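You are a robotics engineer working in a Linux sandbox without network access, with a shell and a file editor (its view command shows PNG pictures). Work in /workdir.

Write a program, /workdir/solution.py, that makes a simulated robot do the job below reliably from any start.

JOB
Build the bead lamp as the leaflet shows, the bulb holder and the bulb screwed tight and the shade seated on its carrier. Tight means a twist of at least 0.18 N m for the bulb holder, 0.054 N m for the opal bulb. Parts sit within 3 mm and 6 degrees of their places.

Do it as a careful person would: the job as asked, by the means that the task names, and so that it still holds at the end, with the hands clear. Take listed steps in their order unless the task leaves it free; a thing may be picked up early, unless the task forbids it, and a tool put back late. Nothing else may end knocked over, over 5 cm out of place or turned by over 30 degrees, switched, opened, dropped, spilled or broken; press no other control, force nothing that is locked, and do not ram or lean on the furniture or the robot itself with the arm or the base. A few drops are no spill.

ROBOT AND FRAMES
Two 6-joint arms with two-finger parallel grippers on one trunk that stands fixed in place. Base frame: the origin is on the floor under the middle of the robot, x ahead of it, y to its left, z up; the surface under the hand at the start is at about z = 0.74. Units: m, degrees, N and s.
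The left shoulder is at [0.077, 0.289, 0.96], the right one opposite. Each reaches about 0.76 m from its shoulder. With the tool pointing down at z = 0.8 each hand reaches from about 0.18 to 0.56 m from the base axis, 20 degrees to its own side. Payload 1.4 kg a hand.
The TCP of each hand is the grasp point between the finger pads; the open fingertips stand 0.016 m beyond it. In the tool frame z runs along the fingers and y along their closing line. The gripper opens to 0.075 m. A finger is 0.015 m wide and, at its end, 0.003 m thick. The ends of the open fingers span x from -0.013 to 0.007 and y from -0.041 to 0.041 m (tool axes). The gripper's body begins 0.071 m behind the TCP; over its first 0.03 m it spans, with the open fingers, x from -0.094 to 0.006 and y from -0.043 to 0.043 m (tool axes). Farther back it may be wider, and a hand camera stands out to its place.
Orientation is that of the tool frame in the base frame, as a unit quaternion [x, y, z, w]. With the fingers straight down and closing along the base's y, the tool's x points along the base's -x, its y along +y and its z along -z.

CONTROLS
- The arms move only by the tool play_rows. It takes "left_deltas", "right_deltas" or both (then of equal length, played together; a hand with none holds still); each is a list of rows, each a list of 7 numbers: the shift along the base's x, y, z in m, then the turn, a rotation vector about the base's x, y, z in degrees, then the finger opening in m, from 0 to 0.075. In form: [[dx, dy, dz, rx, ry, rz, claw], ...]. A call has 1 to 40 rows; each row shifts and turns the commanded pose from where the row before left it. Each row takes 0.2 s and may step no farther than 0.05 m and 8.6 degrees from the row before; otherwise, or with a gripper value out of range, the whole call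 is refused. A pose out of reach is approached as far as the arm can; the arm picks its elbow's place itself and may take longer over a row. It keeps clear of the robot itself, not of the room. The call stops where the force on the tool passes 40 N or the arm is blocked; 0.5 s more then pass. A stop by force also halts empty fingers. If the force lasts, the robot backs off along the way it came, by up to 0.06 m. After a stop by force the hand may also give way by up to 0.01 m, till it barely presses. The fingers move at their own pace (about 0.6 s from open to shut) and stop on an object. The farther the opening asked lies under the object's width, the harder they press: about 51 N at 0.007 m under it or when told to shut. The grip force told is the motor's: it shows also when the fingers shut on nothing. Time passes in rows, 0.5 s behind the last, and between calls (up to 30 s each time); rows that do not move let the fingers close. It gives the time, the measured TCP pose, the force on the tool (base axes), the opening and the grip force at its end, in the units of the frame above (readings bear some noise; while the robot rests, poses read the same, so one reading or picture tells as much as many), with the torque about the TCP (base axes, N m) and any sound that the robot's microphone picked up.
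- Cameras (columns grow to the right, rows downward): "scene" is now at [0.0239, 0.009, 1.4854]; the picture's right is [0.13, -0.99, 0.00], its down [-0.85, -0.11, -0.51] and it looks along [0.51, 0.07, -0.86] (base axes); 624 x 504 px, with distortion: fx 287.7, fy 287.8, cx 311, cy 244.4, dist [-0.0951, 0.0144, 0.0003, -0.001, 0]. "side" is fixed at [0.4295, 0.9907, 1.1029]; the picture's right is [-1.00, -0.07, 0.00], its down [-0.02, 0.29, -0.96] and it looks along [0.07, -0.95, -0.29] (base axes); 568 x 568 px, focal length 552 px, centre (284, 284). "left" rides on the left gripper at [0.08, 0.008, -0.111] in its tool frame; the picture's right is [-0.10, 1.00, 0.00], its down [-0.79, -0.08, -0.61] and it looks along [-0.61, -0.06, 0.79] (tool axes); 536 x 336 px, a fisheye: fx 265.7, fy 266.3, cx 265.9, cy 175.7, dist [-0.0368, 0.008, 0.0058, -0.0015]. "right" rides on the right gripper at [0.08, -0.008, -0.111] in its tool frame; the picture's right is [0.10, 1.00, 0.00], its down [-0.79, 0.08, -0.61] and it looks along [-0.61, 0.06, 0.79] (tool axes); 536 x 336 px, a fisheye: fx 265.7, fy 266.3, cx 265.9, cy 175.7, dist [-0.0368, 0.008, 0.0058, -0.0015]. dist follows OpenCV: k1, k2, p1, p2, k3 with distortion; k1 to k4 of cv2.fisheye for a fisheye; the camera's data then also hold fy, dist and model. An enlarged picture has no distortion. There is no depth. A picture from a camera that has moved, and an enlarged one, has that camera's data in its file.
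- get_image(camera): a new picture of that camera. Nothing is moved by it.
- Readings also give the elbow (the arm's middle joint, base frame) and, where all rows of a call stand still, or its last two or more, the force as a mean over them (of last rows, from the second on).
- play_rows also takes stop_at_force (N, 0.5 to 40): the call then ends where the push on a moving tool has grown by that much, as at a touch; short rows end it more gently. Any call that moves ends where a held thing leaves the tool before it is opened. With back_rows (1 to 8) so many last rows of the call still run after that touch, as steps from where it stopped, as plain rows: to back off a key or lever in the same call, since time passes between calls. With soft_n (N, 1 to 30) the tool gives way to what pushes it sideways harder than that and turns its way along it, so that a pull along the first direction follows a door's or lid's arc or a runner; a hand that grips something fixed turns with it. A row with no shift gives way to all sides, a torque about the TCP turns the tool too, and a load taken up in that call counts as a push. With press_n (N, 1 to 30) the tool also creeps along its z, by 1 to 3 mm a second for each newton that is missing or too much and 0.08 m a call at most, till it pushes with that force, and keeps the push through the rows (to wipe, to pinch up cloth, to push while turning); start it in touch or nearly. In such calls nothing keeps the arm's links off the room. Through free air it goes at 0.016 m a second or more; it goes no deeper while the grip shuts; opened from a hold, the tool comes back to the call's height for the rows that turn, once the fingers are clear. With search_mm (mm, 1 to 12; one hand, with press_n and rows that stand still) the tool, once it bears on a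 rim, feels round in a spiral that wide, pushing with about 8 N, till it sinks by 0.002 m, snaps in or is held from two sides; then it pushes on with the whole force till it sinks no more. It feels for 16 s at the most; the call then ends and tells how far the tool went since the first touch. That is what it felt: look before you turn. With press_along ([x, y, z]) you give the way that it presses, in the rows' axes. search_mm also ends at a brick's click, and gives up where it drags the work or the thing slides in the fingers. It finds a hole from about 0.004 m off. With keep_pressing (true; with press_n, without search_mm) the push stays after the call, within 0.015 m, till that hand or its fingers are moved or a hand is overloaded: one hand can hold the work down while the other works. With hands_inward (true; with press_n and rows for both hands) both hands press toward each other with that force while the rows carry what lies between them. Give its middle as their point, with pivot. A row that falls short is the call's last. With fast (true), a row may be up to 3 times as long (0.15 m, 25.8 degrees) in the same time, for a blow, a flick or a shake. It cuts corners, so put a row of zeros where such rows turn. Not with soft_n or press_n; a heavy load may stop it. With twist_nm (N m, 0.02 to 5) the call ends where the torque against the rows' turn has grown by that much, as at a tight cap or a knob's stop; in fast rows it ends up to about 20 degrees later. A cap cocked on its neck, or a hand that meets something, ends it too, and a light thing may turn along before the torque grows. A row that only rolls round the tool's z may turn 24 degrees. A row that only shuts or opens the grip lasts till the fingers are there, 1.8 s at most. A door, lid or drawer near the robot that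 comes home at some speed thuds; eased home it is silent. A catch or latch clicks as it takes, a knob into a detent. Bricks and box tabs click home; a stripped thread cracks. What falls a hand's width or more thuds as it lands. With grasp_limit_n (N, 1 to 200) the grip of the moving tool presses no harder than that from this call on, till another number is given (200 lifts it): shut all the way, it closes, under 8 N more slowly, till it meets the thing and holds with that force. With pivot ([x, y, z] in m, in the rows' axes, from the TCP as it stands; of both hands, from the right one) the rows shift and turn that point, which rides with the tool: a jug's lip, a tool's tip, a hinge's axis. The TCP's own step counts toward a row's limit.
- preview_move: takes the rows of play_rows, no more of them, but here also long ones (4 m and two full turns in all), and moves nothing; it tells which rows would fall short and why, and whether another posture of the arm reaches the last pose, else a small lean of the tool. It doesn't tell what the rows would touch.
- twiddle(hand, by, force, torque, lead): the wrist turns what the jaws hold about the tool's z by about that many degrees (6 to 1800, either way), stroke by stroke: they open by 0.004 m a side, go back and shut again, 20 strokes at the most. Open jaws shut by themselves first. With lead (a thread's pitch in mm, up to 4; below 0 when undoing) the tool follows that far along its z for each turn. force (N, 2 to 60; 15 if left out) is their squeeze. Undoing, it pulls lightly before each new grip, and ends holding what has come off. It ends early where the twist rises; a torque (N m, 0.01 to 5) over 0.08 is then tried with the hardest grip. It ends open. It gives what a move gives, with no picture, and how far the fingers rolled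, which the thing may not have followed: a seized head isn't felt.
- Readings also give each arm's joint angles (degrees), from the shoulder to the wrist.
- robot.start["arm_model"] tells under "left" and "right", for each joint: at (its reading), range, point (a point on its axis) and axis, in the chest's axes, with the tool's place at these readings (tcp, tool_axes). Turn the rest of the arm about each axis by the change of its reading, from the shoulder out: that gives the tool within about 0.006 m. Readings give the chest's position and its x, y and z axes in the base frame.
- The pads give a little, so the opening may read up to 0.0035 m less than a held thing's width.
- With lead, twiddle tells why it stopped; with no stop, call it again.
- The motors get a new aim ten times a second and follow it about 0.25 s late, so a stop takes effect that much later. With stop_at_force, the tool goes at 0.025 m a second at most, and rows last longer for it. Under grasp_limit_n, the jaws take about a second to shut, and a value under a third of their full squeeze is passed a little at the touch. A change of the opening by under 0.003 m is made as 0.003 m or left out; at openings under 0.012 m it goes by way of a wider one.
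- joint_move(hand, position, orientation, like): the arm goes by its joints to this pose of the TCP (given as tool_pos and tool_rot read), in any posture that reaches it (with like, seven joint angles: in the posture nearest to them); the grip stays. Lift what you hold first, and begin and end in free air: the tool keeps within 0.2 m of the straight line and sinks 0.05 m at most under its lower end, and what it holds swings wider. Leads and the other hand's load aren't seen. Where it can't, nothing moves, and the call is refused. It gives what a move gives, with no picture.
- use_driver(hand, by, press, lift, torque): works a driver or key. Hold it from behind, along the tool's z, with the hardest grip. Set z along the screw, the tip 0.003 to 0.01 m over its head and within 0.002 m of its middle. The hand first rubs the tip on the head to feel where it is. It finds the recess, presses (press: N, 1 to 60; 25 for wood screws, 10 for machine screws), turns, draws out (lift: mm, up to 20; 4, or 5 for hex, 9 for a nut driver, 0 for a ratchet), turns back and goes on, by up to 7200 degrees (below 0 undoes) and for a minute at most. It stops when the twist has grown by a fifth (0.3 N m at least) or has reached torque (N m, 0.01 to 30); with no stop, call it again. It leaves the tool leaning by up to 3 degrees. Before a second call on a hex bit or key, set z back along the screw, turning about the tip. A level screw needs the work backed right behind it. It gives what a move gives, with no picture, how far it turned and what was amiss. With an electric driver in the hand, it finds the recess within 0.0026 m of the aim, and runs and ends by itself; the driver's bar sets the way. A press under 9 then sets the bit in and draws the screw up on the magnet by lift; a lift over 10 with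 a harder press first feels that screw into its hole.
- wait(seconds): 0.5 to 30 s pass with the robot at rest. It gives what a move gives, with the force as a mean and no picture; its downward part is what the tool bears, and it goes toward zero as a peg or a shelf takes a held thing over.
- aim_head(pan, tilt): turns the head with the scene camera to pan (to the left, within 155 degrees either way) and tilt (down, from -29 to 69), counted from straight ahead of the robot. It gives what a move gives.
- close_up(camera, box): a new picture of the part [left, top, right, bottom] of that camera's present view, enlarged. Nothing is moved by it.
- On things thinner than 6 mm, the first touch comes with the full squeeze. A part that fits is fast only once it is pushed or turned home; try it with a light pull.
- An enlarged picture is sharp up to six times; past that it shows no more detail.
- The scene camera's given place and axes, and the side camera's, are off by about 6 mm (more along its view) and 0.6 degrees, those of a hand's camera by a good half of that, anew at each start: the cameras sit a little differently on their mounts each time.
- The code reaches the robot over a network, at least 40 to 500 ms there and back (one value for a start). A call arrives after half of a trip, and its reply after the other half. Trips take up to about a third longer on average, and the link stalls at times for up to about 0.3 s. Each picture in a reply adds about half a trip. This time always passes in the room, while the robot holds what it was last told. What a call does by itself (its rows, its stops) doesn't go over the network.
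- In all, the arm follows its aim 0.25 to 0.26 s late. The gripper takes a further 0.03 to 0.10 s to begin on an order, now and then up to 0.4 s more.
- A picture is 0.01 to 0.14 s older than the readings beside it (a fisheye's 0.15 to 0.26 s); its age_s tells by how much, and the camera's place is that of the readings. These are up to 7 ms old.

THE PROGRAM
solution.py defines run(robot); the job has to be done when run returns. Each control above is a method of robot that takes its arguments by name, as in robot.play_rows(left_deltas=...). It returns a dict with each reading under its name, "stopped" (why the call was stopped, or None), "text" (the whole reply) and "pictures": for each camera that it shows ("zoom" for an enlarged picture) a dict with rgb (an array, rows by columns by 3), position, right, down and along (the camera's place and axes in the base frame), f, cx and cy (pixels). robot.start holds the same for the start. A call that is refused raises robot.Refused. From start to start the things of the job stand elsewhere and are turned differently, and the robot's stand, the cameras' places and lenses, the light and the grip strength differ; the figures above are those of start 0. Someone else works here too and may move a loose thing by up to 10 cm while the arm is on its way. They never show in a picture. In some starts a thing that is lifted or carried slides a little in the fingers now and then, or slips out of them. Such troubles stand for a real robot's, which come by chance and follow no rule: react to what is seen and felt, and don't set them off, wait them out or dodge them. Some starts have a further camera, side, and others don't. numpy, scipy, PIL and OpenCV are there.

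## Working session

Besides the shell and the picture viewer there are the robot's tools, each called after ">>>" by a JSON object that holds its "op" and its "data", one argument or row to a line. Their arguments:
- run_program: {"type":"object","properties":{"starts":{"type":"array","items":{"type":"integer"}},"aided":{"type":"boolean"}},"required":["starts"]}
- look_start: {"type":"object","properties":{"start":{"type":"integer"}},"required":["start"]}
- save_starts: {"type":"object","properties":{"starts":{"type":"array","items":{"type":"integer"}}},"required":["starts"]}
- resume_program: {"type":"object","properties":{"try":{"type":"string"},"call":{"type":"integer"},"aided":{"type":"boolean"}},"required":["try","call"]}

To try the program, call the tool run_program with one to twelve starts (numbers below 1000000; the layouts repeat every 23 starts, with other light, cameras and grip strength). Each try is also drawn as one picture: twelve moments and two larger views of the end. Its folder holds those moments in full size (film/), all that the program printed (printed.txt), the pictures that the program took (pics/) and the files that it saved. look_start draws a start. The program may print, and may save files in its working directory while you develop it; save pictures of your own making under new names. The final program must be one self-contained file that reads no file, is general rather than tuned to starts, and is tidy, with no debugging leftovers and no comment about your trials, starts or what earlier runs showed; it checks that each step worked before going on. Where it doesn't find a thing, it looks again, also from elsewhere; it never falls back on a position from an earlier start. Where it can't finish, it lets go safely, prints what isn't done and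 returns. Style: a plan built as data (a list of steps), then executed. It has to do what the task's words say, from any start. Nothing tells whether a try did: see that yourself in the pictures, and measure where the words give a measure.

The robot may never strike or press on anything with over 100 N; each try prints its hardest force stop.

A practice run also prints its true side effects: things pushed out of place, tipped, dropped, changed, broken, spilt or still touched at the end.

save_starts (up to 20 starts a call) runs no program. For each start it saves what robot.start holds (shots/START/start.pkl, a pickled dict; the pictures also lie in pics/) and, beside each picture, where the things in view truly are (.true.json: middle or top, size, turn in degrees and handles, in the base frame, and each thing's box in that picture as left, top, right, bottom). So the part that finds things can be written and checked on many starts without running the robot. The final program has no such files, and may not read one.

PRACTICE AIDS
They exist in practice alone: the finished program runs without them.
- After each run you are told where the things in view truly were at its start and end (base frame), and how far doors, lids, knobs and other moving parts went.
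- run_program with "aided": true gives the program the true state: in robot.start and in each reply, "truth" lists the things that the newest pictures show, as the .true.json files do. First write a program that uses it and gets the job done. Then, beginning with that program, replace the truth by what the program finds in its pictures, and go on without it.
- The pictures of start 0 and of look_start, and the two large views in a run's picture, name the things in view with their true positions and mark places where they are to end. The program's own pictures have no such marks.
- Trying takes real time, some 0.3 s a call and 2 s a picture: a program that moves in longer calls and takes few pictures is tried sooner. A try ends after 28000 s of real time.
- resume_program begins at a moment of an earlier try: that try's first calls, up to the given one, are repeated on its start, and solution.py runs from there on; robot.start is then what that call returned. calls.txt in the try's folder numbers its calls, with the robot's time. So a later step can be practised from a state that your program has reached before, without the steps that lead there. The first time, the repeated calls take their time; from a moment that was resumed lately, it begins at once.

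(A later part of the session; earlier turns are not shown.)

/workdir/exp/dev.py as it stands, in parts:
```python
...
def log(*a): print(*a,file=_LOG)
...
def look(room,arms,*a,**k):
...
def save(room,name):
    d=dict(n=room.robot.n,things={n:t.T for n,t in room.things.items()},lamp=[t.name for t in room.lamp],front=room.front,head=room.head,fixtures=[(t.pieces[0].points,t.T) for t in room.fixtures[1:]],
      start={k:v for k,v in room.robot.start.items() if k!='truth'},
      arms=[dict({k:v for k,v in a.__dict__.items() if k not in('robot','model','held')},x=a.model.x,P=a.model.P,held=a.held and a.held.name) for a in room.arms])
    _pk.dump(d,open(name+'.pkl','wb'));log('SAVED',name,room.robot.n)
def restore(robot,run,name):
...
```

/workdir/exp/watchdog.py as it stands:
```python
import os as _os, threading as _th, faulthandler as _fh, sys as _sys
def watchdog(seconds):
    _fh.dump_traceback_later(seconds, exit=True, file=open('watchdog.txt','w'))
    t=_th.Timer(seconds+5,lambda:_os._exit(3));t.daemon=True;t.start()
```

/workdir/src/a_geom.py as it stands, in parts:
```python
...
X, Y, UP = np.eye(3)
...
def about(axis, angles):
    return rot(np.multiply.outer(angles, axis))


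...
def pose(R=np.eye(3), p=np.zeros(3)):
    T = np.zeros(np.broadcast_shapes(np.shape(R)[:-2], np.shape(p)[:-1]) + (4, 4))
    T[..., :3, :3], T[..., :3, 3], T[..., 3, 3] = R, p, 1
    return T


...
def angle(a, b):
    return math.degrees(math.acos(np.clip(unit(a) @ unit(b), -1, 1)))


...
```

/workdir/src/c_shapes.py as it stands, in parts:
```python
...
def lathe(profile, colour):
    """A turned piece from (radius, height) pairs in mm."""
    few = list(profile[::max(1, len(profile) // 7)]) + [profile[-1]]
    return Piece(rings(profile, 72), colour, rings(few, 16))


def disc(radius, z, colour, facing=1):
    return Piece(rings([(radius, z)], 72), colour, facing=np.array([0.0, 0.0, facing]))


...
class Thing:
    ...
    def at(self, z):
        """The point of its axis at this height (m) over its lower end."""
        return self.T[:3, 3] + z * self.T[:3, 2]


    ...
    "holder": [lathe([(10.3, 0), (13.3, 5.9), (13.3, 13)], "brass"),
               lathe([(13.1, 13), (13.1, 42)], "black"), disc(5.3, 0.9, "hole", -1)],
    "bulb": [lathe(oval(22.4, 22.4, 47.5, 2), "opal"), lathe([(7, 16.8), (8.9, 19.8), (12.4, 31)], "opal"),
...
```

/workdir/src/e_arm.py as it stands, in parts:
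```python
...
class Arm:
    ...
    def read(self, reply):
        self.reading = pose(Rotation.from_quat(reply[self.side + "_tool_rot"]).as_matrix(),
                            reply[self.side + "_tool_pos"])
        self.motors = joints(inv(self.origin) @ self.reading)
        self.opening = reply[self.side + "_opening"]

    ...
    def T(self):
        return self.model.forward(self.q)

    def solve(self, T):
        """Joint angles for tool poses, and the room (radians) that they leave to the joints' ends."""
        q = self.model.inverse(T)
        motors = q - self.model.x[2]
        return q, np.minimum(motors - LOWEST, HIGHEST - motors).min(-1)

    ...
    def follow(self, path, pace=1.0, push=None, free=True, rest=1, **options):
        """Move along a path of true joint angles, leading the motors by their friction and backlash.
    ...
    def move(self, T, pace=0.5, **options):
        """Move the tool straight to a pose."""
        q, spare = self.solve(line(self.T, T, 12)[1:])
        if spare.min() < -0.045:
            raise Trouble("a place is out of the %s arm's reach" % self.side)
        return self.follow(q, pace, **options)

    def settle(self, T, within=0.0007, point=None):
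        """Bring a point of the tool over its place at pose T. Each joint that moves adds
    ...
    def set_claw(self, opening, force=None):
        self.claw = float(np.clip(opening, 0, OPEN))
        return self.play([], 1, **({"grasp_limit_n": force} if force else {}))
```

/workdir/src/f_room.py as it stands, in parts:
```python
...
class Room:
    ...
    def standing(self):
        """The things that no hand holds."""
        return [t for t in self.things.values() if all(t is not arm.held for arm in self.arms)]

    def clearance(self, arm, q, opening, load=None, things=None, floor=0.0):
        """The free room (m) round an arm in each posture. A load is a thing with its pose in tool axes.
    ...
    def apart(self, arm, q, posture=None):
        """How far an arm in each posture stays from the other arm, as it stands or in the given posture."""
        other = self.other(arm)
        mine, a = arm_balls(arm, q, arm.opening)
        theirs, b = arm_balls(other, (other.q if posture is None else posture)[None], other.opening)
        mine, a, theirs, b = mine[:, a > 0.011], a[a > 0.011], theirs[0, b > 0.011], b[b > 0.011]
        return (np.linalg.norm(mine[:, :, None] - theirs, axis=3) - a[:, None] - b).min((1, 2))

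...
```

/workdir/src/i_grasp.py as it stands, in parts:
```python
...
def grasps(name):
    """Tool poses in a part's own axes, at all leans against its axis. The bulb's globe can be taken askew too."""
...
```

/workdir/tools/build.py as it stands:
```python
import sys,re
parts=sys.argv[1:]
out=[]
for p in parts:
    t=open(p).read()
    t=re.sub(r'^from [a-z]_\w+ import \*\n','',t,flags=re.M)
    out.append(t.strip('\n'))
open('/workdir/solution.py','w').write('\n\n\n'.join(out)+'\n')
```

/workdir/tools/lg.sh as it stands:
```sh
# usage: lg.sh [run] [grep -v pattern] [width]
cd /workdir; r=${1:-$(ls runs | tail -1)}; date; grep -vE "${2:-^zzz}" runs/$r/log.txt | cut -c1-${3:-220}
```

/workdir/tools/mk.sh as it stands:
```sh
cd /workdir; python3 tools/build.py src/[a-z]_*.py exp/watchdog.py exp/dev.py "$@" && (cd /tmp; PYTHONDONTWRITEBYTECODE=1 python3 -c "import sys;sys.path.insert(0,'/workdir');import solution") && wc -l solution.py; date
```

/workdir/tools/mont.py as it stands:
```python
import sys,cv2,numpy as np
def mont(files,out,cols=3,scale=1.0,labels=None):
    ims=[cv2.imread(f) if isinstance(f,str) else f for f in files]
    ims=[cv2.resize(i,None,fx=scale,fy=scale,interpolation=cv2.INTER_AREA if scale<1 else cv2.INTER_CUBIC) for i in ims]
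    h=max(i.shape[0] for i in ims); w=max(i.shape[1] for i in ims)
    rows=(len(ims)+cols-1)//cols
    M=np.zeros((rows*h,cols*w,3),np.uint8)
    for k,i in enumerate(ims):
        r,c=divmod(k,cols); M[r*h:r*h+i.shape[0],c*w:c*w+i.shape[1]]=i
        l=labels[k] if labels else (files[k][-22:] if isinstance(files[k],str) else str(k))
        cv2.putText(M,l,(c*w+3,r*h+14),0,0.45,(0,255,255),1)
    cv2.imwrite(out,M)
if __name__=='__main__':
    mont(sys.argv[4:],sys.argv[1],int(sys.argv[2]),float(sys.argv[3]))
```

```bash
cd /workdir; sh tools/lg.sh 016_start6 'zzz' 620 | sed 's/red9.*blu..//'; rm -f view/a.png; python3 tools/mont.py view/a.png 1 0.7 runs/016_start6/look004.jpg
```

```text
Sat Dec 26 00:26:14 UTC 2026
  #263 t=495.6 twid r0 {'hand': 'right', 'by': 360, 'force': 30, 'lead': 1.0, 'torque': 0.25} [0.3358, -0.1156, 0.9331] F [-2.7, 0.4, -0.5] M [-0.13, 0.26, -0.04] 0.0268 26.8 the arm has no room for the strokes fingers rolled: 79.0 | strokes: 4 | stopped: the arm has no room for the strokes
look1 r [7.5, -4.1, 0.4, 0.1, 0.6, 0.2] l [0.0, 0.2, -0.1, -0.0, 0.0, -0.1] cre84 foo97 bul77 sha85  hol46 gre92  {'foo': [2.7, -0.6, 0.4], 'sha': [1.9, -0.2, 0.2], 'blo': [1.6, -0.5, 0.2], 'bul': [1.7, 0.5, 0.9]} 1.4s
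HEIGHT [ -0.8  -0.1 166.2] 0.965164824378044 tool [ -1.01  -6.1  192.56] 8.017093778859046 [ 25.37   3.44  24.98  54.93   3.62 117.38] {'name': 'bulb holder', 'centre': [0.335, -0.108, 0.927], 'size': [0.027, 0.027, 0.042], 'yaw': 42.0, 'tilt': 0, 'foot_top_z': [0.906, 0.948]} {'name': 'weighted lamp foot', 'centre': [0.335, -0.108, 0.825], 'size': [0.132, 0.132, 0.17], 'yaw': -107.0, 'tilt': 0, 'foot_top_z': [0.74, 0.91]}
  #268 t=521.8 twid r0 {'hand': 'right', 'by': 360, 'force': 30, 'lead': 1.0, 'torque': 0.25} [0.3358, -0.118, 0.9291] F [3.8, 3.4, 0.1] M [-0.17, 0.2, -0.01] 0.0262 26.8 the arm has no room for the strokes fingers rolled: 3.0 | strokes: 3 | stopped: the arm has no room for the strokes
look2 r [0.3, -0.1, -0.1, -0.1, -0.1, 0.0] l [-0.1, 0.1, -0.0, -0.0, 0.0, -0.0] cre82 foo97 bul81 sha82 red89 blo96 car83 blu82 hol41 gre92   1.5s
HEIGHT [ -0.85  -0.08 166.57] 0.9585146408526962 tool [ -0.8   -8.7  188.11] 7.330602157040201 [ 24.49   4.37  24.47  55.74   4.66 116.86] {'name': 'bulb holder', 'centre': [0.335, -0.108, 0.927], 'size': [0.027, 0.027, 0.042], 'yaw': 41.0, 'tilt': 0, 'foot_top_z': [0.906, 0.948]} {'name': 'weighted lamp foot', 'centre': [0.335, -0.108, 0.825], 'size': [0.132, 0.132, 0.17], 'yaw': -107.0, 'tilt': 0, 'foot_top_z': [0.74, 0.91]}
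  #273 t=561.6 twid r0 {'hand': 'right', 'by': 360, 'force': 30, 'lead': 1.0, 'torque': 0.25} [0.3338, -0.1302, 0.9217] F [-0.1, 0.4, 1.1] M [-0.04, 0.03, 0.03] 0.0 0.1 the grip shut on nothing fingers rolled: 2.0 | strokes: 2 | stopped: the grip shut on nothing
look3 r [0.3, -0.3, 0.2, -0.0, -0.1, -0.0] l [-0.1, 0.2, 0.0, -0.0, 0.0, -0.0] cre88 foo98 bul80 sha85 red89 blo98 car82 blu71 hol54 gre94   1.4s
HEIGHT [ -0.83  -0.23 166.73] 1.0909570173027705 tool [ -1.97 -21.94 180.69] 5.345587183199609 [ 23.08   4.18  25.07  56.86   4.48 116.97] {'name': 'bulb holder', 'centre': [0.335, -0.108, 0.927], 'size': [0.027, 0.027, 0.042], 'yaw': 55.0, 'tilt': 0, 'foot_top_z': [0.906, 0.948]} {'name': 'weighted lamp foot', 'centre': [0.335, -0.108, 0.825], 'size': [0.132, 0.132, 0.17], 'yaw': -107.0, 'tilt': 0, 'foot_top_z': [0.74, 0.91]}
  #278 t=566.8 twid r0 {'hand': 'right', 'by': 360, 'force': 30, 'lead': 1.0, 'torque': 0.25} [0.3337, -0.1302, 0.9217] F [-0.4, -1.2, 0.1] M [-0.04, 0.01, -0.01] 0.0 0.1 the jaws are shut, and hold nothing fingers rolled: 0.0 | strokes: 0 | stopped: the jaws are shut, and hold nothing
look4 r [0.0, -0.0, -0.0, -0.0, -0.0, 0.0] l [-0.0, 0.0, 0.0, 0.0, 0.0, -0.0] cre86 foo98 bul78 sha84  hol52 gre93   1.5s
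HEIGHT [ -0.82  -0.28 166.65] 0.8287523323079773 tool [ -2.11 -21.88 180.57] 5.337283259581733 [ 23.11   4.04  25.09  56.87   4.48 117.01] {'name': 'bulb holder', 'centre': [0.335, -0.108, 0.927], 'size': [0.027, 0.027, 0.042], 'yaw': 55.0, 'tilt': 0, 'foot_top_z': [0.906, 0.948]} {'name': 'weighted lamp foot', 'centre': [0.335, -0.108, 0.825], 'size': [0.132, 0.132, 0.17], 'yaw': -107.0, 'tilt': 0, 'foot_top_z': [0.74, 0.91]}
```

View /workdir/view/a.png

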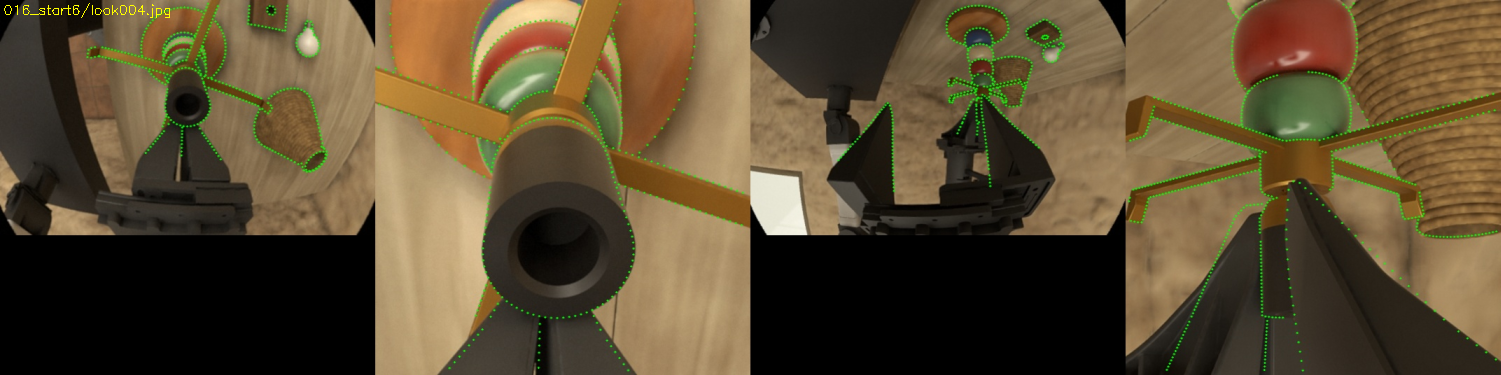

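```bash
cd /workdir; python3 - <<'E'
s=open('src/c_shapes.py').read()
s=s.replace('''lathe([(13.1, 13), (13.1, 42)], "black"), disc(5.3, 0.9, "hole", -1)],''','''lathe([(13.1, 13), (13.1, 42)], "black"), disc(5.3, 0.9, "hole", -1)],''')
open('src/c_shapes.py','w').write(s)
E
cat > src/l_screw.py <<'E'
from k_skills import *

STEP = 6


def sweep(room, arm, T, point, opening, things):
    """The longest series of tool poses, got by turning T clockwise round the upright through a point.

    Also gives how many of them come before T, or None if T is not on that series."""
    R = about(UP, -np.radians(np.arange(-360, 361, STEP)))
    poses = pose(R, point - R @ point) @ T
    q, spare = arm.solve(poses)
    fine = (spare > 0.05) & (room.clearance(arm, q, opening, things=things) > 0.004) & (room.apart(arm, q) > 0.015)
    fine[len(fine) // 2] = True
    labels, _ = ndimage.label(fine)
    run = np.flatnonzero(labels == labels[len(fine) // 2])
    return poses[run], len(fine) // 2 - run[0]
E
cat > exp/e6.py <<'E'
def tr(room):
    t=room.robot.truth;return [(t[n]['centre'],t[n]['yaw'],t[n]['tilt']) for n in('foot','holder')]
def run(robot):
    watchdog(900)
    room=restore(robot,'015_start6','touch');R,L=room.arms;robot=room.robot;arm=R
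    t=room.things['holder'];foot=room.things['foot']
    def see():
        t.doubt=0.002;foot.doubt=0.002
        look(room,[R,L],None,np.array([foot.at(z)+[x,y,0] for z in(0.13,0.21) for x in(-.02,.02) for y in(-.02,.02)]))
        log('HEIGHT',(t.at(0)-foot.at(0))*1e3,'tool',(R.T[:3,3]-foot.at(0))*1e3,round(angle(R.T[:3,2],-UP),1),tr(room))
    try:
        R.held=None;room.lamp.append(t)
        G=pose(p=-t.at(0))@arm.T;things=[x for x in room.standing() if x is not t]
        for k in range(9):
            point=foot.at((t.at(0)-foot.at(0))[2])
            poses,i=sweep(room,arm,pose(p=point)@G,point,0.045,things);log('SWEEP',len(poses),i)
            if k:
                arm.follow(arm.solve(poses[:i+1][::-1])[0],2.0,rest=1);arm.settle(poses[0],0.001);i=0
                arm.set_claw(0,15)
            for part in np.array_split(poses[i:],3):
                arm.follow(arm.solve(part)[0],1.5,push=[0,0,-3],free=False)
            G=pose(p=-point)@poses[-1]
            robot.get_image(camera='left');log('TRUTH',tr(room))
            arm.set_claw(0.045);arm.move(poses[-1],push=[0,0,0],rest=2)
            see();save(room,'stroke%d'%k)
    except Trouble as e: print('Trouble',e);log('TROUBLE',e)
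    room.robot.get_image(camera='scene')
E
sh tools/mk.sh exp/e6.py
```

```text
1844 solution.py
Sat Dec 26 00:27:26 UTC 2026
```

>>> {"op": "resume_program", "data": {
  "try": "015_start6",
  "call": 262,
  "aided": true
}}

```text
start 6: the program ran to its end; ended at 704 s after 127 calls; force stops 0; side effects: bl holder is still touched; picture: runs/017_start6/film.png
truly, at the start (base frame, m): weighted lamp foot middle [0.45, 0.12, 0.825], turned -90.0 degrees; blue lamp bead middle [0.288, 0.27, 0.759], turned 71.0 degrees; cream lamp bead middle [0.404, 0.233, 0.756], turned -7.0 degrees; red lamp bead middle [0.564, 0.26, 0.754], turned -97.0 degrees; green lamp bead middle [0.327, 0.068, 0.752], turned -104.0 degrees; brass shade carrier middle [0.4, 0.512, 0.748], turned -142.0 degrees; coiled rope shade middle [0.562, -0.247, 0.806], turned 131.0 degrees; bulb holder middle [0.582, 0.069, 0.753], turned -178.0 degrees; opal bulb middle [0.556, -0.062, 0.757], turned 22.0 degrees; drilled bulb block middle [0.47, -0.03, 0.751], turned -90.0 degrees
truly, at the end (base frame, m): weighted lamp foot middle [0.342, -0.099, 0.827], turned -96.0 degrees; blue lamp bead middle [0.341, -0.1, 0.783], turned 82.0 degrees; cream lamp bead middle [0.342, -0.099, 0.818], turned -48.0 degrees; red lamp bead middle [0.343, -0.099, 0.849], turned -139.0 degrees; green lamp bead middle [0.344, -0.099, 0.876], turned -109.0 degrees; brass shade carrier middle [0.345, -0.099, 0.896], turned 172.0 degrees; coiled rope shade middle [0.562, -0.247, 0.806], turned 131.0 degrees; bulb holder middle [0.345, -0.099, 0.925], turned 120.0 degrees; opal bulb middle [0.556, -0.062, 0.757], turned 22.0 degrees; drilled bulb block middle [0.47, -0.03, 0.751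], turned -90.0 degrees
```

```bash
cd /workdir; sh tools/lg.sh 017_start6 '^  #|SAVED' 190 | sed 's/lev \[.*//; s/ red[0-9].*//; s/ cre[0-9].*//' | head -50; grep -E "TRUTH|SWEEP" runs/017_start6/log.txt | tail -12
```

```text
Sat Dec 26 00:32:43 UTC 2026
SWEEP 38 19
     miss [-5.3, -0.9, 0.7, -0.3, 0.9, 0.9] dq [-1.2, -0.0, -0.2, 3.1, -5.5, 33.6] lag [-0.6, 1.39, -0.08, -0.16, -0.8, 0.66] 
     miss [-7.3, 1.1, 0.6, 0.4, 1.7, 0.7] dq [-1.0, 0.0, -0.1, 5.4, -2.9, 35.3] lag [-0.57, 1.34, -0.01, -0.58, -1.82, 0.57] 
     miss [-6.9, 3.1, 0.3, 0.8, 1.8, 0.7] dq [-0.1, 0.0, 0.0, 6.3, 0.3, 36.2] lag [-0.65, 1.18, 0.93, -0.47, -1.36, 0.77] 
TRUTH [([0.334, -0.108, 0.825], -106.0, 0), ([0.334, -0.108, 0.927], 21.0, 0)]
     miss [-0.7, -1.4, -2.0, -0.4, 0.4, -0.1] dq [0.1, -0.7, -0.2, -0.8, -0.9, 0.2] lag [0.13, -0.91, -0.61, -0.34, -0.26, 0.17] 
look1 r [8.0, -2.3, -0.5, 0.3, 0.1, 0.0] l [-0.0, 0.0, -0.0, -0.0, 0.0, -0.0] foo98 blo100
HEIGHT [ -0.85   0.1  166.05] tool [  6.53  -5.86 196.51] 10.3 [([0.334, -0.108, 0.825], -106.0, 0), ([0.334, -0.108, 0.927], 21.0, 0)]
SWEEP 38 37
     miss [-1.7, -0.7, 1.1, -0.1, 0.3, -0.2] dq [5.9, 0.4, -1.3, 1.4, 20.2, -216.6] lag [0.16, -0.7, 0.3, 0.01, -0.43, -0.75] 
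     miss [0.7, 1.0, 0.9, 0.3, -0.3, 0.0] dq [0.0, -0.2, -0.0, -0.8, 0.0, 0.7] lag [0.13, -0.54, 0.31, -0.26, -0.48, 0.12] 
     miss [0.1, 0.3, 1.8, 0.1, -0.3, 0.2] dq [0.1, 0.1, -0.1, 0.1, -0.2, 1.0] lag [0.02, 0.69, 0.37, -0.33, -0.32, 0.26] 
     miss [-0.3, -0.1, 0.3, 0.1, -0.1, -0.0] dq [-0.0, 0.1, 0.2, -0.2, 0.0, 0.2] lag [0.03, 0.8, 0.13, -0.14, -0.36, 0.18] 
     miss [-2.1, -0.7, -0.7, -0.4, 0.7, 0.6] dq [-1.6, 0.5, -0.3, -11.2, -3.0, 68.3] lag [-0.39, 1.12, 1.06, -1.23, -0.45, 0.68] 
     miss [-1.2, -0.7, -1.2, -0.3, 0.4, 0.2] dq [-3.1, -1.3, 1.8, -1.4, -13.0, 74.4] lag [-0.34, 0.04, 0.72, 0.12, -0.56, 0.31] 
     miss [-1.4, -1.5, -1.4, -0.6, 0.7, 0.3] dq [-0.2, -0.3, 0.2, 12.4, -4.2, 72.4] lag [0.16, -0.34, 1.15, -0.43, 0.43, 0.5] 
TRUTH [([0.334, -0.108, 0.825], -106.0, 0), ([0.334, -0.108, 0.926], 162.0, 0)]
     miss [-3.0, -1.2, -3.0, -0.4, 0.7, -0.2] dq [0.1, -0.2, 0.5, -0.4, 0.2, 0.4] lag [0.07, -0.64, -0.24, -0.58, 0.44, -0.1] 
look2 r [1.8, -0.5, -0.0, -0.1, -0.2, 0.1] l [-0.1, 0.1, -0.1, -0.0, 0.0, -0.0] foo96 blo99
HEIGHT [ -0.97   0.38 165.85] tool [ -1.74  -3.39 195.25] 10.6 [([0.334, -0.108, 0.825], -106.0, 0), ([0.334, -0.108, 0.926], 162.0, 0)]
SWEEP 38 37
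     miss [0.7, 1.4, 2.8, 0.3, -0.0, 0.0] dq [4.7, 1.7, -3.5, 1.4, 20.4, -218.0] lag [0.15, -0.66, 0.69, -0.24, -0.5, -0.64] 
     miss [-0.6, -0.5, 0.7, 0.1, -0.3, 0.4] dq [0.0, 0.0, 0.4, -0.1, -0.1, 1.1] lag [0.11, 0.96, 0.32, -0.1, -0.39, 0.51] 
     miss [-3.1, -1.0, -1.9, -0.4, 0.9, -0.0] dq [-1.6, -0.1, 0.5, -12.3, -3.0, 69.8] lag [-0.4, 0.08, 0.98, -1.34, -0.48, 0.22] 
     miss [-1.9, -0.1, -2.7, -0.5, 0.5, 0.3] dq [-2.9, -1.2, 1.7, -1.2, -13.1, 73.8] lag [-0.55, 0.0, 0.91, -0.18, -0.47, 0.42] 
     miss [-1.4, -1.3, -2.6, -0.6, 0.7, 0.0] dq [-0.3, -0.5, 0.4, 12.2, -3.9, 72.7] lag [0.13, -0.21, 1.17, -0.53, 0.3, 0.37] 
TRUTH [([0.334, -0.108, 0.825], -106.0, 0), ([0.334, -0.108, 0.925], -59.0, 0)]
     miss [-2.4, -0.2, -3.4, -0.4, 0.7, 0.1] dq [0.1, -0.1, 0.2, -0.3, 0.2, -0.2] lag [-0.01, -0.77, 0.34, -0.92, 0.34, -0.51] 
look3 r [1.2, -0.3, 0.4, -0.0, -0.2, -0.0] l [-0.0, -0.0, -0.0, -0.0, 0.0, -0.0] foo98 blo100
HEIGHT [ -1.01   0.49 165.36] tool [ -1.24  -2.41 195.24] 10.6 [([0.334, -0.108, 0.825], -106.0, 0), ([0.334, -0.108, 0.925], -59.0, 0)]
SWEEP 38 37
     miss [0.5, 0.5, 0.9, 0.1, -0.0, -0.1] dq [4.6, 1.6, -2.8, 0.9, 20.2, -217.8] lag [0.14, -0.66, 0.78, -0.26, -0.48, -0.51] 
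     miss [-3.3, -1.3, 1.3, -0.2, 0.7, 0.2] dq [-1.6, 0.1, 0.2, -12.2, -2.9, 71.1] lag [-0.37, 0.14, 1.33, -1.89, -0.63, 0.47] 
     miss [-2.1, -0.3, 0.5, -0.0, -0.0, 0.4] dq [-2.9, -1.6, 2.2, -1.8, -13.1, 73.9] lag [-0.53, 0.45, 0.78, -0.15, -0.62, 0.58] 
     miss [-1.3, -1.1, 0.4, -0.4, 0.1, 0.2] dq [-0.1, -0.4, 0.3, 12.2, -4.2, 72.8] lag [0.0, 0.15, 1.13, -0.49, 0.46, 0.44] 
TRUTH [([0.334, -0.108, 0.825], -106.0, 0), ([0.334, -0.108, 0.925], 80.0, 0)]
     miss [-0.5, 0.4, 0.6, -0.1, -0.4, 0.1] dq [0.2, -0.1, 0.1, -0.6, 0.0, 0.3] lag [-0.06, 0.79, 0.52, -0.74, 0.64, 0.16] 
look4 r [0.2, 0.1, -0.0, -0.0, -0.0, 0.1] l [0.0, -0.0, 0.0, 0.0, 0.0, -0.0] foo97 blo100
HEIGHT [ -1.07   0.6  164.83] tool [ -0.05  -1.58 198.52] 10.5 [([0.334, -0.108, 0.825], -106.0, 0), ([0.334, -0.108, 0.925], 80.0, 0)]
SWEEP 38 37
     miss [-0.2, 0.7, 1.6, 0.3, 0.1, -0.3] dq [4.5, 2.1, -2.8, 1.2, 20.6, -217.6] lag [0.02, -0.44, 0.88, -0.34, -0.58, -0.77] 
     miss [-2.9, -0.7, 1.1, -0.2, 0.5, 0.2] dq [-1.5, 0.0, 0.3, -12.5, -3.3, 71.4] lag [-0.55, 0.4, 1.29, -1.62, -0.49, 0.21] 
     miss [-1.1, -0.6, 0.6, -0.3, 0.1, 0.4] dq [-3.1, -1.2, 1.6, -1.2, -13.1, 73.7] lag [-0.54, 0.29, 1.33, -0.51, -0.49, 0.49] 
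     miss [-1.2, -2.3, 0.4, -0.5, 0.3, -0.1] dq [-0.2, -0.7, 0.7, 12.1, -4.1, 73.1] lag [0.1, 0.26, 1.31, -0.78, 0.45, 0.13] 
TRUTH [([0.334, -0.108, 0.825], -106.0, 0), ([0.334, -0.108, 0.924], -142.0, 0)]
     miss [-1.8, 0.1, 0.4, -0.1, 0.4, 0.1] dq [0.1, -0.1, 0.1, -0.3, 0.3, 0.1] lag [-0.09, -0.46, 0.81, -1.32, 0.24, 0.13] 
look5 r [0.2, 0.3, 0.4, -0.0, -0.1, 0.1] l [0.0, -0.1, 0.0, 0.0, 0.0, -0.0] foo98 blo100
HEIGHT [ -1.08   0.68 164.14] tool [ -1.39  -1.57 198.27] 10.3 [([0.334, -0.108, 0.825], -106.0, 0), ([0.334, -0.108, 0.924], -142.0, 0)]
SWEEP 38 37
SWEEP 38 37
TRUTH [([0.334, -0.108, 0.825], -106.0, 0), ([0.334, -0.108, 0.925], 80.0, 0)]
SWEEP 38 37
TRUTH [([0.334, -0.108, 0.825], -106.0, 0), ([0.334, -0.108, 0.924], -142.0, 0)]
SWEEP 38 37
TRUTH [([0.334, -0.108, 0.825], -106.0, 0), ([0.334, -0.108, 0.923], -3.0, 0)]
SWEEP 38 37
TRUTH [([0.334, -0.108, 0.825], -106.0, 0), ([0.334, -0.108, 0.923], 136.0, 0)]
SWEEP 38 37
TRUTH [([0.334, -0.108, 0.825], -106.0, 0), ([0.334, -0.108, 0.923], 109.0, 0)]
SWEEP 38 37
TRUTH [([0.34, -0.099, 0.825], -97.0, 0), ([0.34, -0.099, 0.923], 120.0, 0)]
```

```bash
cd /workdir; sh tools/lg.sh 017_start6 'SAVED' 200 | sed 's/lev \[.*//; s/ red[0-9].*//; s/ cre[0-9].*//; s/^  #\([0-9]*\) t=[0-9.]* play/#\1/' | tail -52
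```

```text
#350 r11  [0.3338, -0.1127, 0.9348] F [1.4, -1.6, 0.8] M [0.02, -0.1, 0.19] 0.0264 12.5  
     miss [-1.1, -2.7, -1.9, -0.8, 0.5, 0.5] dq [-0.2, -0.8, 0.9, 11.9, -4.2, 72.4] lag [0.01, -0.01, 1.82, -1.08, 0.67, 0.93] 
TRUTH [([0.334, -0.108, 0.825], -106.0, 0), ([0.334, -0.108, 0.923], 136.0, 0)]
#352 r1  [0.3339, -0.1127, 0.9349] F [2.5, -0.3, 0.9] M [0.01, -0.08, 0.09] 0.0445 0.1  
#353 r6  [0.3337, -0.1115, 0.935] F [1.7, 0.6, -0.2] M [-0.05, 0.0, 0.04] 0.0445 0.1  
     miss [-1.1, -1.4, -1.7, -0.3, 0.3, -0.3] dq [0.0, -0.3, 0.3, -0.4, 0.4, 0.4] lag [-0.03, -0.48, 1.07, -1.52, 0.49, 0.11] 
look7 r [-0.1, 0.1, 0.1, -0.1, -0.1, -0.0] l [0.0, -0.1, 0.0, 0.0, 0.0, 0.0] foo96 blo100
HEIGHT [ -1.26   1.02 162.82] tool [ -0.75  -3.42 194.35] 10.6 [([0.334, -0.108, 0.825], -106.0, 0), ([0.334, -0.108, 0.923], 136.0, 0)]
SWEEP 38 37
#358 r21  [0.3408, -0.1067, 0.9367] F [1.2, 1.0, 0.2] M [-0.13, 0.04, -0.11] 0.0445 0.0  
#359 r20  [0.3341, -0.1064, 0.9367] F [1.6, 0.4, -0.6] M [0.04, -0.05, -0.04] 0.0445 0.0  
     miss [-0.1, -0.8, 1.1, 0.0, 0.1, -0.0] dq [4.7, 1.7, -2.6, 0.9, 20.3, -218.2] lag [0.04, -0.34, 1.36, -0.96, -0.41, -0.52] 
#360 r1 {'grasp_limit_n': 15} [0.3318, -0.1088, 0.9364] F [3.4, 1.2, 1.1] M [0.1, 0.01, 0.0] 0.0264 14.0  
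#361 r12  [0.3381, -0.1021, 0.936] F [-3.2, 0.0, 4.1] M [-0.01, 0.01, 0.13] 0.0243 12.5  
     miss [-0.4, 5.2, 0.4, 1.0, 0.1, 1.0] dq [-1.2, 0.5, -0.4, -12.9, -2.2, 70.7] lag [-0.77, 1.48, 2.04, -1.16, -1.25, 0.83] 
#362 r12  [0.3538, -0.1024, 0.9356] F [0.6, 1.0, 0.3] M [0.06, -0.05, 0.04] 0.0004 0.3 stopped in row 7 (right hand): the held thing left the tool; the commanded pose is now the measure
     miss [14.1, 8.2, -0.5, -0.0, -3.0, 31.1] dq [-2.2, 0.1, 0.3, -5.0, -9.6, 44.8] lag [0.0, 0.0, 0.0, 0.0, 0.0, 0.0] 
#363 r15  [0.3552, -0.1202, 0.9309] F [6.5, -3.2, 2.8] M [0.09, 0.04, 0.09] 0.0 0.0  
     miss [20.6, -10.2, -4.6, -1.7, -4.1, -1.7] dq [-2.7, -1.8, 2.9, 12.9, -11.6, 102.8] lag [1.43, -0.04, 1.16, 2.72, 3.87, -0.16] 
TRUTH [([0.334, -0.108, 0.825], -106.0, 0), ([0.334, -0.108, 0.923], 109.0, 0)]
#365 r1  [0.3644, -0.1147, 0.938] F [5.3, -2.4, 4.0] M [-0.05, 0.12, 0.07] 0.0441 0.0  
#366 r6  [0.3703, -0.1142, 0.938] F [4.5, -4.5, 3.6] M [-0.01, 0.07, 0.0] 0.0441 0.1  
     miss [35.6, -4.0, 3.2, 0.1, -8.0, -2.3] dq [-0.1, -0.1, 0.1, -1.4, -0.5, -0.1] lag [1.51, 1.14, 1.18, 1.62, 1.71, -1.31] 
look8 r [2.4, 0.5, 1.3, 0.3, -0.6, -0.4] l [0.0, -0.0, 0.0, 0.0, 0.0, 0.0] foo72 blo100
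HEIGHT [ -1.33   1.06 162.82] tool [ 38.94  -4.53 199.86] 14.7 [([0.332, -0.107, 0.827], -106.0, 2), ([0.329, -0.106, 0.925], 109.0, 2)]
SWEEP 38 37
#371 r22  [0.3053, -0.1134, 0.9282] F [2.2, -0.8, 0.1] M [-0.03, -0.06, -0.07] 0.0446 0.5  
#372 r21  [0.3175, -0.1117, 0.9396] F [5.7, -0.2, 4.6] M [0.11, -0.02, -0.18] 0.0445 0.1  
     miss [-15.4, -5.7, 4.5, 0.9, -6.2, 0.5] dq [9.1, -6.6, 7.6, 0.6, 21.1, -216.7] lag [-1.07, 0.71, -0.91, 1.62, 0.87, -1.71] 
#373 r6  [0.3285, -0.1108, 0.9383] F [-1.7, -5.4, 5.1] M [0.19, -0.06, -0.11] 0.0445 0.0  
     miss [-5.1, -3.8, 2.9, 0.9, 0.9, -0.4] dq [-3.3, 7.3, -8.8, 7.5, 4.4, -2.6] lag [-0.69, 1.87, -1.67, 0.86, 0.28, -1.2] 
#374 r2  [0.3346, -0.1053, 0.9381] F [0.9, -6.3, 5.3] M [0.36, 0.08, -0.02] 0.0445 0.1  
     miss [1.4, 0.9, 2.8, 0.6, 0.1, -0.3] dq [0.4, 1.3, -1.6, -0.3, -0.7, 0.4] lag [-0.1, 1.73, -0.86, 0.0, -0.95, -0.51] 
#375 r2  [0.3341, -0.1058, 0.9381] F [-0.7, -5.2, 7.5] M [0.34, 0.09, -0.08] 0.0445 0.1  
     miss [0.9, 0.6, 2.4, 0.2, -0.4, 0.0] dq [0.0, 0.2, -0.2, 0.4, -0.1, 0.0] lag [-0.27, 1.86, -0.65, 0.79, -0.85, -0.51] 
#376 r2  [0.3344, -0.1058, 0.9376] F [-0.1, -5.5, 7.2] M [0.4, 0.07, -0.08] 0.0445 0.0  
     miss [0.9, 0.7, 1.9, 0.1, -0.1, 0.3] dq [-0.0, 0.5, -0.5, 0.4, 0.0, 0.6] lag [-0.25, 1.67, -0.14, 0.41, -0.87, -0.23] 
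#377 r2  [0.3354, -0.1051, 0.937] F [1.2, -3.6, 9.1] M [0.41, 0.08, -0.17] 0.0445 0.1  
     miss [2.3, 1.4, 1.5, 0.1, -0.4, -0.2] dq [0.0, 0.2, -0.1, -0.0, -0.1, -1.1] lag [-0.28, 1.52, 0.31, 0.45, -0.73, -1.43] 
#378 r1 {'grasp_limit_n': 15} [0.3384, -0.1044, 0.9352] F [0.6, -5.5, 7.8] M [0.27, 0.25, -0.12] 0.0 22.6  
#379 r12  [0.329, -0.1178, 0.9271] F [-0.8, -6.2, 8.8] M [0.53, -0.03, 0.04] 0.0 22.8  
     miss [-8.5, -10.3, -8.3, 0.1, -1.4, -0.2] dq [-1.6, -4.6, 7.8, -16.3, -4.0, 72.3] lag [-0.48, 5.98, -5.65, 4.13, -0.03, -0.41] 
#380 r12  [0.3075, -0.1198, 0.9194] F [-0.5, -1.8, 2.2] M [0.1, 0.02, -0.01] 0.0 23.1  
     miss [-30.2, -9.4, -16.8, -2.7, -0.3, 1.0] dq [-0.0, -2.2, 4.5, -0.0, -14.8, 75.6] lag [-3.59, 5.64, -8.59, 4.17, 1.65, -2.07] 
#381 r11  [0.3095, -0.1096, 0.9155] F [-2.9, -3.6, -1.0] M [0.02, -0.02, 0.04] 0.0 22.9  
     miss [-23.8, 0.8, -20.4, -5.0, -0.3, 1.8] dq [1.8, 3.3, -3.3, 13.8, -5.1, 74.5] lag [-5.05, 1.66, -4.6, 2.25, 3.71, -3.89] 
TRUTH [([0.34, -0.099, 0.825], -97.0, 0), ([0.34, -0.099, 0.923], 120.0, 0)]
#383 r1  [0.2906, -0.1152, 0.9191] F [-4.0, -1.7, 1.8] M [0.13, -0.24, 0.0] 0.0445 0.0  
#384 r6  [0.2945, -0.1098, 0.9139] F [-6.9, -1.1, -2.6] M [-0.06, -0.06, -0.03] 0.0446 0.1  
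     miss [-39.8, 1.2, -22.2, -5.6, 3.8, 3.2] dq [-0.0, 0.9, -0.1, -1.7, 1.0, -1.1] lag [-1.51, 1.33, -1.67, -1.49, 1.71, -1.71] 
look9 r [-1.6, -0.1, -0.5, -0.1, 0.4, 0.2] l [-0.0, 0.0, 0.0, 0.0, 0.0, 0.0] foo10 blo95
HEIGHT [ -1.33   1.06 162.82] tool [-41.32  -0.67 172.81] 15.4 [([0.342, -0.099, 0.827], -97.0, 2), ([0.345, -0.099, 0.925], 120.0, 2)]
```

```bash
cd /workdir; grep SAVED runs/017_start6/log.txt | tr '\n' ' '
cat > exp/e7.py <<'E'
def tr(room):
    t=room.robot.truth;return [(t[n]['centre'],t[n]['yaw'],t[n]['tilt']) for n in('foot','holder')],t['carrier']['yaw'],t['green']['yaw']
def run(robot):
    watchdog(900)
    room=restore(robot,'017_start6','stroke6');R,L=room.arms;robot=room.robot;arm=R
    t=room.things['holder'];foot=room.things['foot']
    def see():
        t.doubt=0.002;foot.doubt=0.002
        look(room,[R,L],None,np.array([foot.at(z)+[x,y,0] for z in(0.13,0.21) for x in(-.02,.02) for y in(-.02,.02)]))
        log('HEIGHT',(t.at(0)-foot.at(0))*1e3,'tool',(R.T[:3,3]-foot.at(0))*1e3,round(angle(R.T[:3,2],-UP),1),tr(room))
    try:
        things=[x for x in room.standing() if x is not t]
        point=foot.at(0.162)
        T=pose(p=point)@pose(about(UP,np.arctan2(-arm.T[1,0],-arm.T[0,0])))@grasps('holder')[np.argmin(grasps('holder')[:,2,2])]
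        arm.move(T,0.3)
        poses,i=sweep(room,arm,T,point,0.045,things);log('SWEEP',len(poses),i)
        arm.follow(arm.solve(poses[6:i+1][::-1])[0],2.0,rest=2);see();arm.settle(poses[6],0.001)
        arm.set_claw(0,200)
        for k in range(7,24):
            s=arm.follow(arm.solve(poses[k:k+1])[0],0.5,push=[0,0,-3],free=False,rest=2)
            robot.get_image(camera='left');log('TRUTH',tr(room),robot.last['right_moment'],robot.last['right_opening'])
            if s: break
        arm.set_claw(0.045);arm.move(arm.T,push=[0,0,0],rest=2)
        see();save(room,'tight')
    except Trouble as e: print('Trouble',e);log('TROUBLE',e)
    room.robot.get_image(camera='scene')
E
sh tools/mk.sh exp/e7.py
```

```text
SAVED stroke0 272 SAVED stroke1 288 SAVED stroke2 302 SAVED stroke3 315 SAVED stroke4 328 SAVED stroke5 341 SAVED stroke6 357 SAVED stroke7 370 SAVED stroke8 388 1843 solution.py
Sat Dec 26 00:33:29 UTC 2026
```

>>> {"op": "resume_program", "data": {
  "try": "017_start6",
  "call": 357,
  "aided": true
}}

```text
start 6: the program ran to its end; ended at 704 s after 50 calls; force stops 0; side effects: none; picture: runs/018_start6/film.png
truly, at the start (base frame, m): weighted lamp foot middle [0.45, 0.12, 0.825], turned -90.0 degrees; blue lamp bead middle [0.288, 0.27, 0.759], turned 71.0 degrees; cream lamp bead middle [0.404, 0.233, 0.756], turned -7.0 degrees; red lamp bead middle [0.564, 0.26, 0.754], turned -97.0 degrees; green lamp bead middle [0.327, 0.068, 0.752], turned -104.0 degrees; brass shade carrier middle [0.4, 0.512, 0.748], turned -142.0 degrees; coiled rope shade middle [0.562, -0.247, 0.806], turned 131.0 degrees; bulb holder middle [0.582, 0.069, 0.753], turned -178.0 degrees; opal bulb middle [0.556, -0.062, 0.757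], turned 22.0 degrees; drilled bulb block middle [0.47, -0.03, 0.751], turned -90.0 degrees
truly, at the end (base frame, m): weighted lamp foot middle [0.334, -0.108, 0.825], turned -134.0 degrees; blue lamp bead middle [0.334, -0.108, 0.781], turned 44.0 degrees; cream lamp bead middle [0.334, -0.108, 0.816], turned -86.0 degrees; red lamp bead middle [0.334, -0.108, 0.847], turned -177.0 degrees; green lamp bead middle [0.334, -0.108, 0.874], turned -147.0 degrees; brass shade carrier middle [0.334, -0.108, 0.894], turned 134.0 degrees; coiled rope shade middle [0.562, -0.247, 0.806], turned 131.0 degrees; bulb holder middle [0.334, -0.108, 0.923], turned 48.0 degrees; opal bulb middle [0.556, -0.062, 0.757], turned 22.0 degrees; drilled bulb block middle [0.47, -0.03, 0.751], turned -90.0 degrees
```

```bash
cd /workdir; sh tools/lg.sh 018_start6 'SAVED|^  #' 200 | sed 's/lev \[.*//; s/ red[0-9].*//; s/ cre[0-9].*//; s/dq \[[^]]*\]//; s/\[0.334, -0.108, 0.[0-9]*\], //g' | paste - - | cut -c1-230
```

```text
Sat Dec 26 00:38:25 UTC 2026	     miss [1.3, -0.6, 1.2, 0.1, 0.1, -0.1]  lag [-0.24, -0.6, 1.67, -1.62, 0.35, -0.44] 
SWEEP 39 38	     miss [0.2, 0.7, -0.1, 0.0, 0.4, -0.1]  lag [0.13, -0.91, 1.67, -1.62, 0.16, -0.58] 
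look1 r [1.8, 3.1, -0.6, 0.4, -0.1, -0.2] l [-0.0, -0.1, 0.0, 0.0, 0.0, 0.0] foo96 blo96	HEIGHT [ -1.28   1.01 162.82] tool [  2.09   3.18 197.37] 0.6 ([(-106.0, 0), (136.0, 0)], 163.0, -119.0)
     miss [-1.3, -1.2, -0.4, -0.3, 0.1, 0.1]  lag [0.04, -0.8, 1.37, -0.86, -0.38, 0.29] 	     miss [0.7, -0.0, -0.0, 0.2, -0.1, 0.0]  lag [0.14, -0.72, 1.28, -1.24, -0.41, 0.38] 
     miss [-0.9, -0.6, -1.0, -0.5, 0.4, 1.3]  lag [-0.46, 0.87, 1.24, -2.06, 1.09, 1.48] 	TRUTH ([(-106.0, 0), (132.0, 0)], 163.0, -119.0) [-0.19, 0.03, 0.16] 0.0258
     miss [-1.1, -0.6, -1.0, -0.3, 0.3, 1.7]  lag [-0.51, 1.11, 0.93, -1.89, 1.1, 1.81] 	TRUTH ([(-106.0, 0), (126.0, 0)], 163.0, -119.0) [-0.17, 0.29, 0.2] 0.0258
     miss [-1.0, -0.5, -1.0, -0.1, 0.3, 1.5]  lag [-0.46, 1.18, 0.85, -1.99, 1.0, 1.63] 	TRUTH ([(-106.0, 0), (120.0, 0)], 162.0, -119.0) [-0.06, -0.46, 0.24] 0.0258
     miss [-1.7, -0.0, -0.7, -0.2, 0.4, 2.1]  lag [-0.61, 1.2, 0.88, -1.39, 0.94, 2.07] 	TRUTH ([([0.334, -0.107, 0.825], -107.0, 0), ([0.334, -0.107, 0.923], 115.0, 0)], 162.0, -120.0) [-0.22, 0.3, 0.22] 0.0258
     miss [-1.8, 0.2, -0.7, -0.3, 0.4, 2.0]  lag [-0.7, 1.02, 1.08, -1.62, 0.01, 1.91] 	TRUTH ([([0.334, -0.107, 0.825], -107.0, 0), ([0.334, -0.107, 0.923], 109.0, 0)], 162.0, -120.0) [0.04, 0.22, 0.28] 0.0258
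     miss [-1.6, 0.3, -0.7, -0.2, 0.5, 2.2]  lag [-0.69, 1.03, 1.07, -1.82, -0.13, 2.16] 	TRUTH ([([0.334, -0.107, 0.825], -107.0, 0), ([0.334, -0.107, 0.923], 103.0, 0)], 162.0, -120.0) [0.19, 0.17, 0.29] 0.0258
     miss [-1.6, 0.6, -0.8, 0.0, 0.3, 2.9]  lag [-0.77, 1.3, 0.71, -1.67, -0.27, 2.77] 	TRUTH ([([0.334, -0.107, 0.825], -107.0, 0), ([0.334, -0.107, 0.923], 98.0, 0)], 161.0, -120.0) [-0.14, 0.28, 0.37] 0.0258
     miss [-1.8, 0.7, -0.9, -0.1, 0.4, 3.1]  lag [-0.83, 1.14, 0.86, -1.52, -0.31, 2.87] 	TRUTH ([([0.334, -0.107, 0.825], -107.0, 0), ([0.334, -0.107, 0.923], 92.0, 0)], 161.0, -121.0) [-0.03, -0.18, 0.42] 0.0258
     miss [-1.7, 0.7, -0.9, -0.1, 0.4, 3.9]  lag [-0.94, 1.19, 0.79, -1.48, -0.34, 3.61] 	TRUTH ([([0.334, -0.107, 0.825], -108.0, 0), ([0.334, -0.107, 0.923], 87.0, 0)], 161.0, -121.0) [0.01, 0.23, 0.58] 0.0258
     miss [-1.6, 0.8, -1.0, -0.2, 0.5, 4.4]  lag [-1.01, 0.96, 1.08, -1.75, -0.41, 4.06] 	TRUTH ([([0.334, -0.107, 0.825], -108.0, 0), ([0.334, -0.107, 0.923], 82.0, 0)], 161.0, -121.0) [-0.03, 0.12, 0.62] 0.0258
     miss [-0.6, 1.0, -0.8, -0.2, 0.3, 4.6]  lag [-1.04, 0.89, 1.23, -2.32, -0.32, 4.23] 	TRUTH ([([0.334, -0.107, 0.825], -109.0, 0), ([0.334, -0.107, 0.923], 77.0, 0)], 159.0, -122.0) [0.14, 0.19, 0.63] 0.0258
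     miss [-0.1, 0.9, -0.9, 0.0, 0.2, 4.9]  lag [-0.95, 0.77, 1.21, -2.14, -0.46, 4.58] 	TRUTH ([([0.335, -0.107, 0.825], -113.0, 0), ([0.335, -0.107, 0.923], 72.0, 0)], 155.0, -126.0) [0.0, -0.03, 0.68] 0.0258
     miss [0.1, 0.7, -0.8, -0.2, 0.1, 5.0]  lag [-1.03, 0.63, 1.36, -2.24, -0.37, 4.61] 	TRUTH ([([0.335, -0.107, 0.825], -117.0, 0), ([0.335, -0.107, 0.923], 68.0, 0)], 151.0, -130.0) [0.04, 0.09, 0.68] 0.0258
     miss [0.0, -0.1, -1.3, 0.0, 0.0, 4.2]  lag [-0.78, -0.16, 1.77, -1.9, -0.5, 4.01] 	TRUTH ([([0.335, -0.108, 0.825], -122.0, 0), ([0.335, -0.108, 0.923], 62.0, 0)], 146.0, -135.0) [0.16, 0.16, 0.55] 0.0258
     miss [-0.6, -0.2, -1.2, -0.0, 0.1, 4.0]  lag [-0.79, -0.2, 1.64, -1.38, -0.66, 3.86] 	TRUTH ([(-127.0, 0), (57.0, 0)], 141.0, -140.0) [0.23, 0.09, 0.57] 0.0258
     miss [-0.4, -0.0, -1.2, -0.0, 0.1, 4.3]  lag [-0.84, -0.32, 2.0, -1.38, -0.69, 4.08] 	TRUTH ([(-130.0, 0), (53.0, 0)], 138.0, -143.0) [-0.05, 0.09, 0.64] 0.0258
     miss [-0.7, -0.2, -1.2, -0.0, 0.1, 4.1]  lag [-0.82, -0.27, 1.95, -1.23, -0.72, 3.95] 	TRUTH ([(-134.0, 0), (49.0, 0)], 134.0, -147.0) [0.25, 0.02, 0.56] 0.0258
     miss [-1.7, -1.2, -0.0, -0.2, 0.4, 0.0]  lag [-0.27, -0.74, 1.39, -0.96, -0.57, 0.36] 	look2 r [1.0, 0.3, -0.6, -0.1, -0.3, -0.1] l [0.0, -0.0, 0.0, 0.0, -0.0, 0.0] foo84 blo75
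HEIGHT [ -1.05   0.71 162.44] tool [ -1.59  -0.66 196.23] 0.5 ([(-134.0, 0), (48.0, 0)], 134.0, -147.0)	
```

```bash
cd /workdir; rm -f view/a.png; python3 - <<'E'
import cv2,numpy as np
a=cv2.imread('runs/018_start6/look002.jpg');b=cv2.imread('runs/015_start6/look012.jpg');c=cv2.imread('runs/015_start6/look007.jpg');print(a.shape,b.shape,c.shape)
d=cv2.imread('runs/015_start6/look016.jpg')
cv2.imwrite('view/a.png',np.vstack([np.hstack([a[:,536:1072],a[:,-536:]]),np.hstack([d[:,-536:],c[:,-536:] if c.shape[0]==536 else b[:,-536:]])]))
E
```

```text
(536, 2144, 3) (336, 536, 3) (536, 1072, 3)
```

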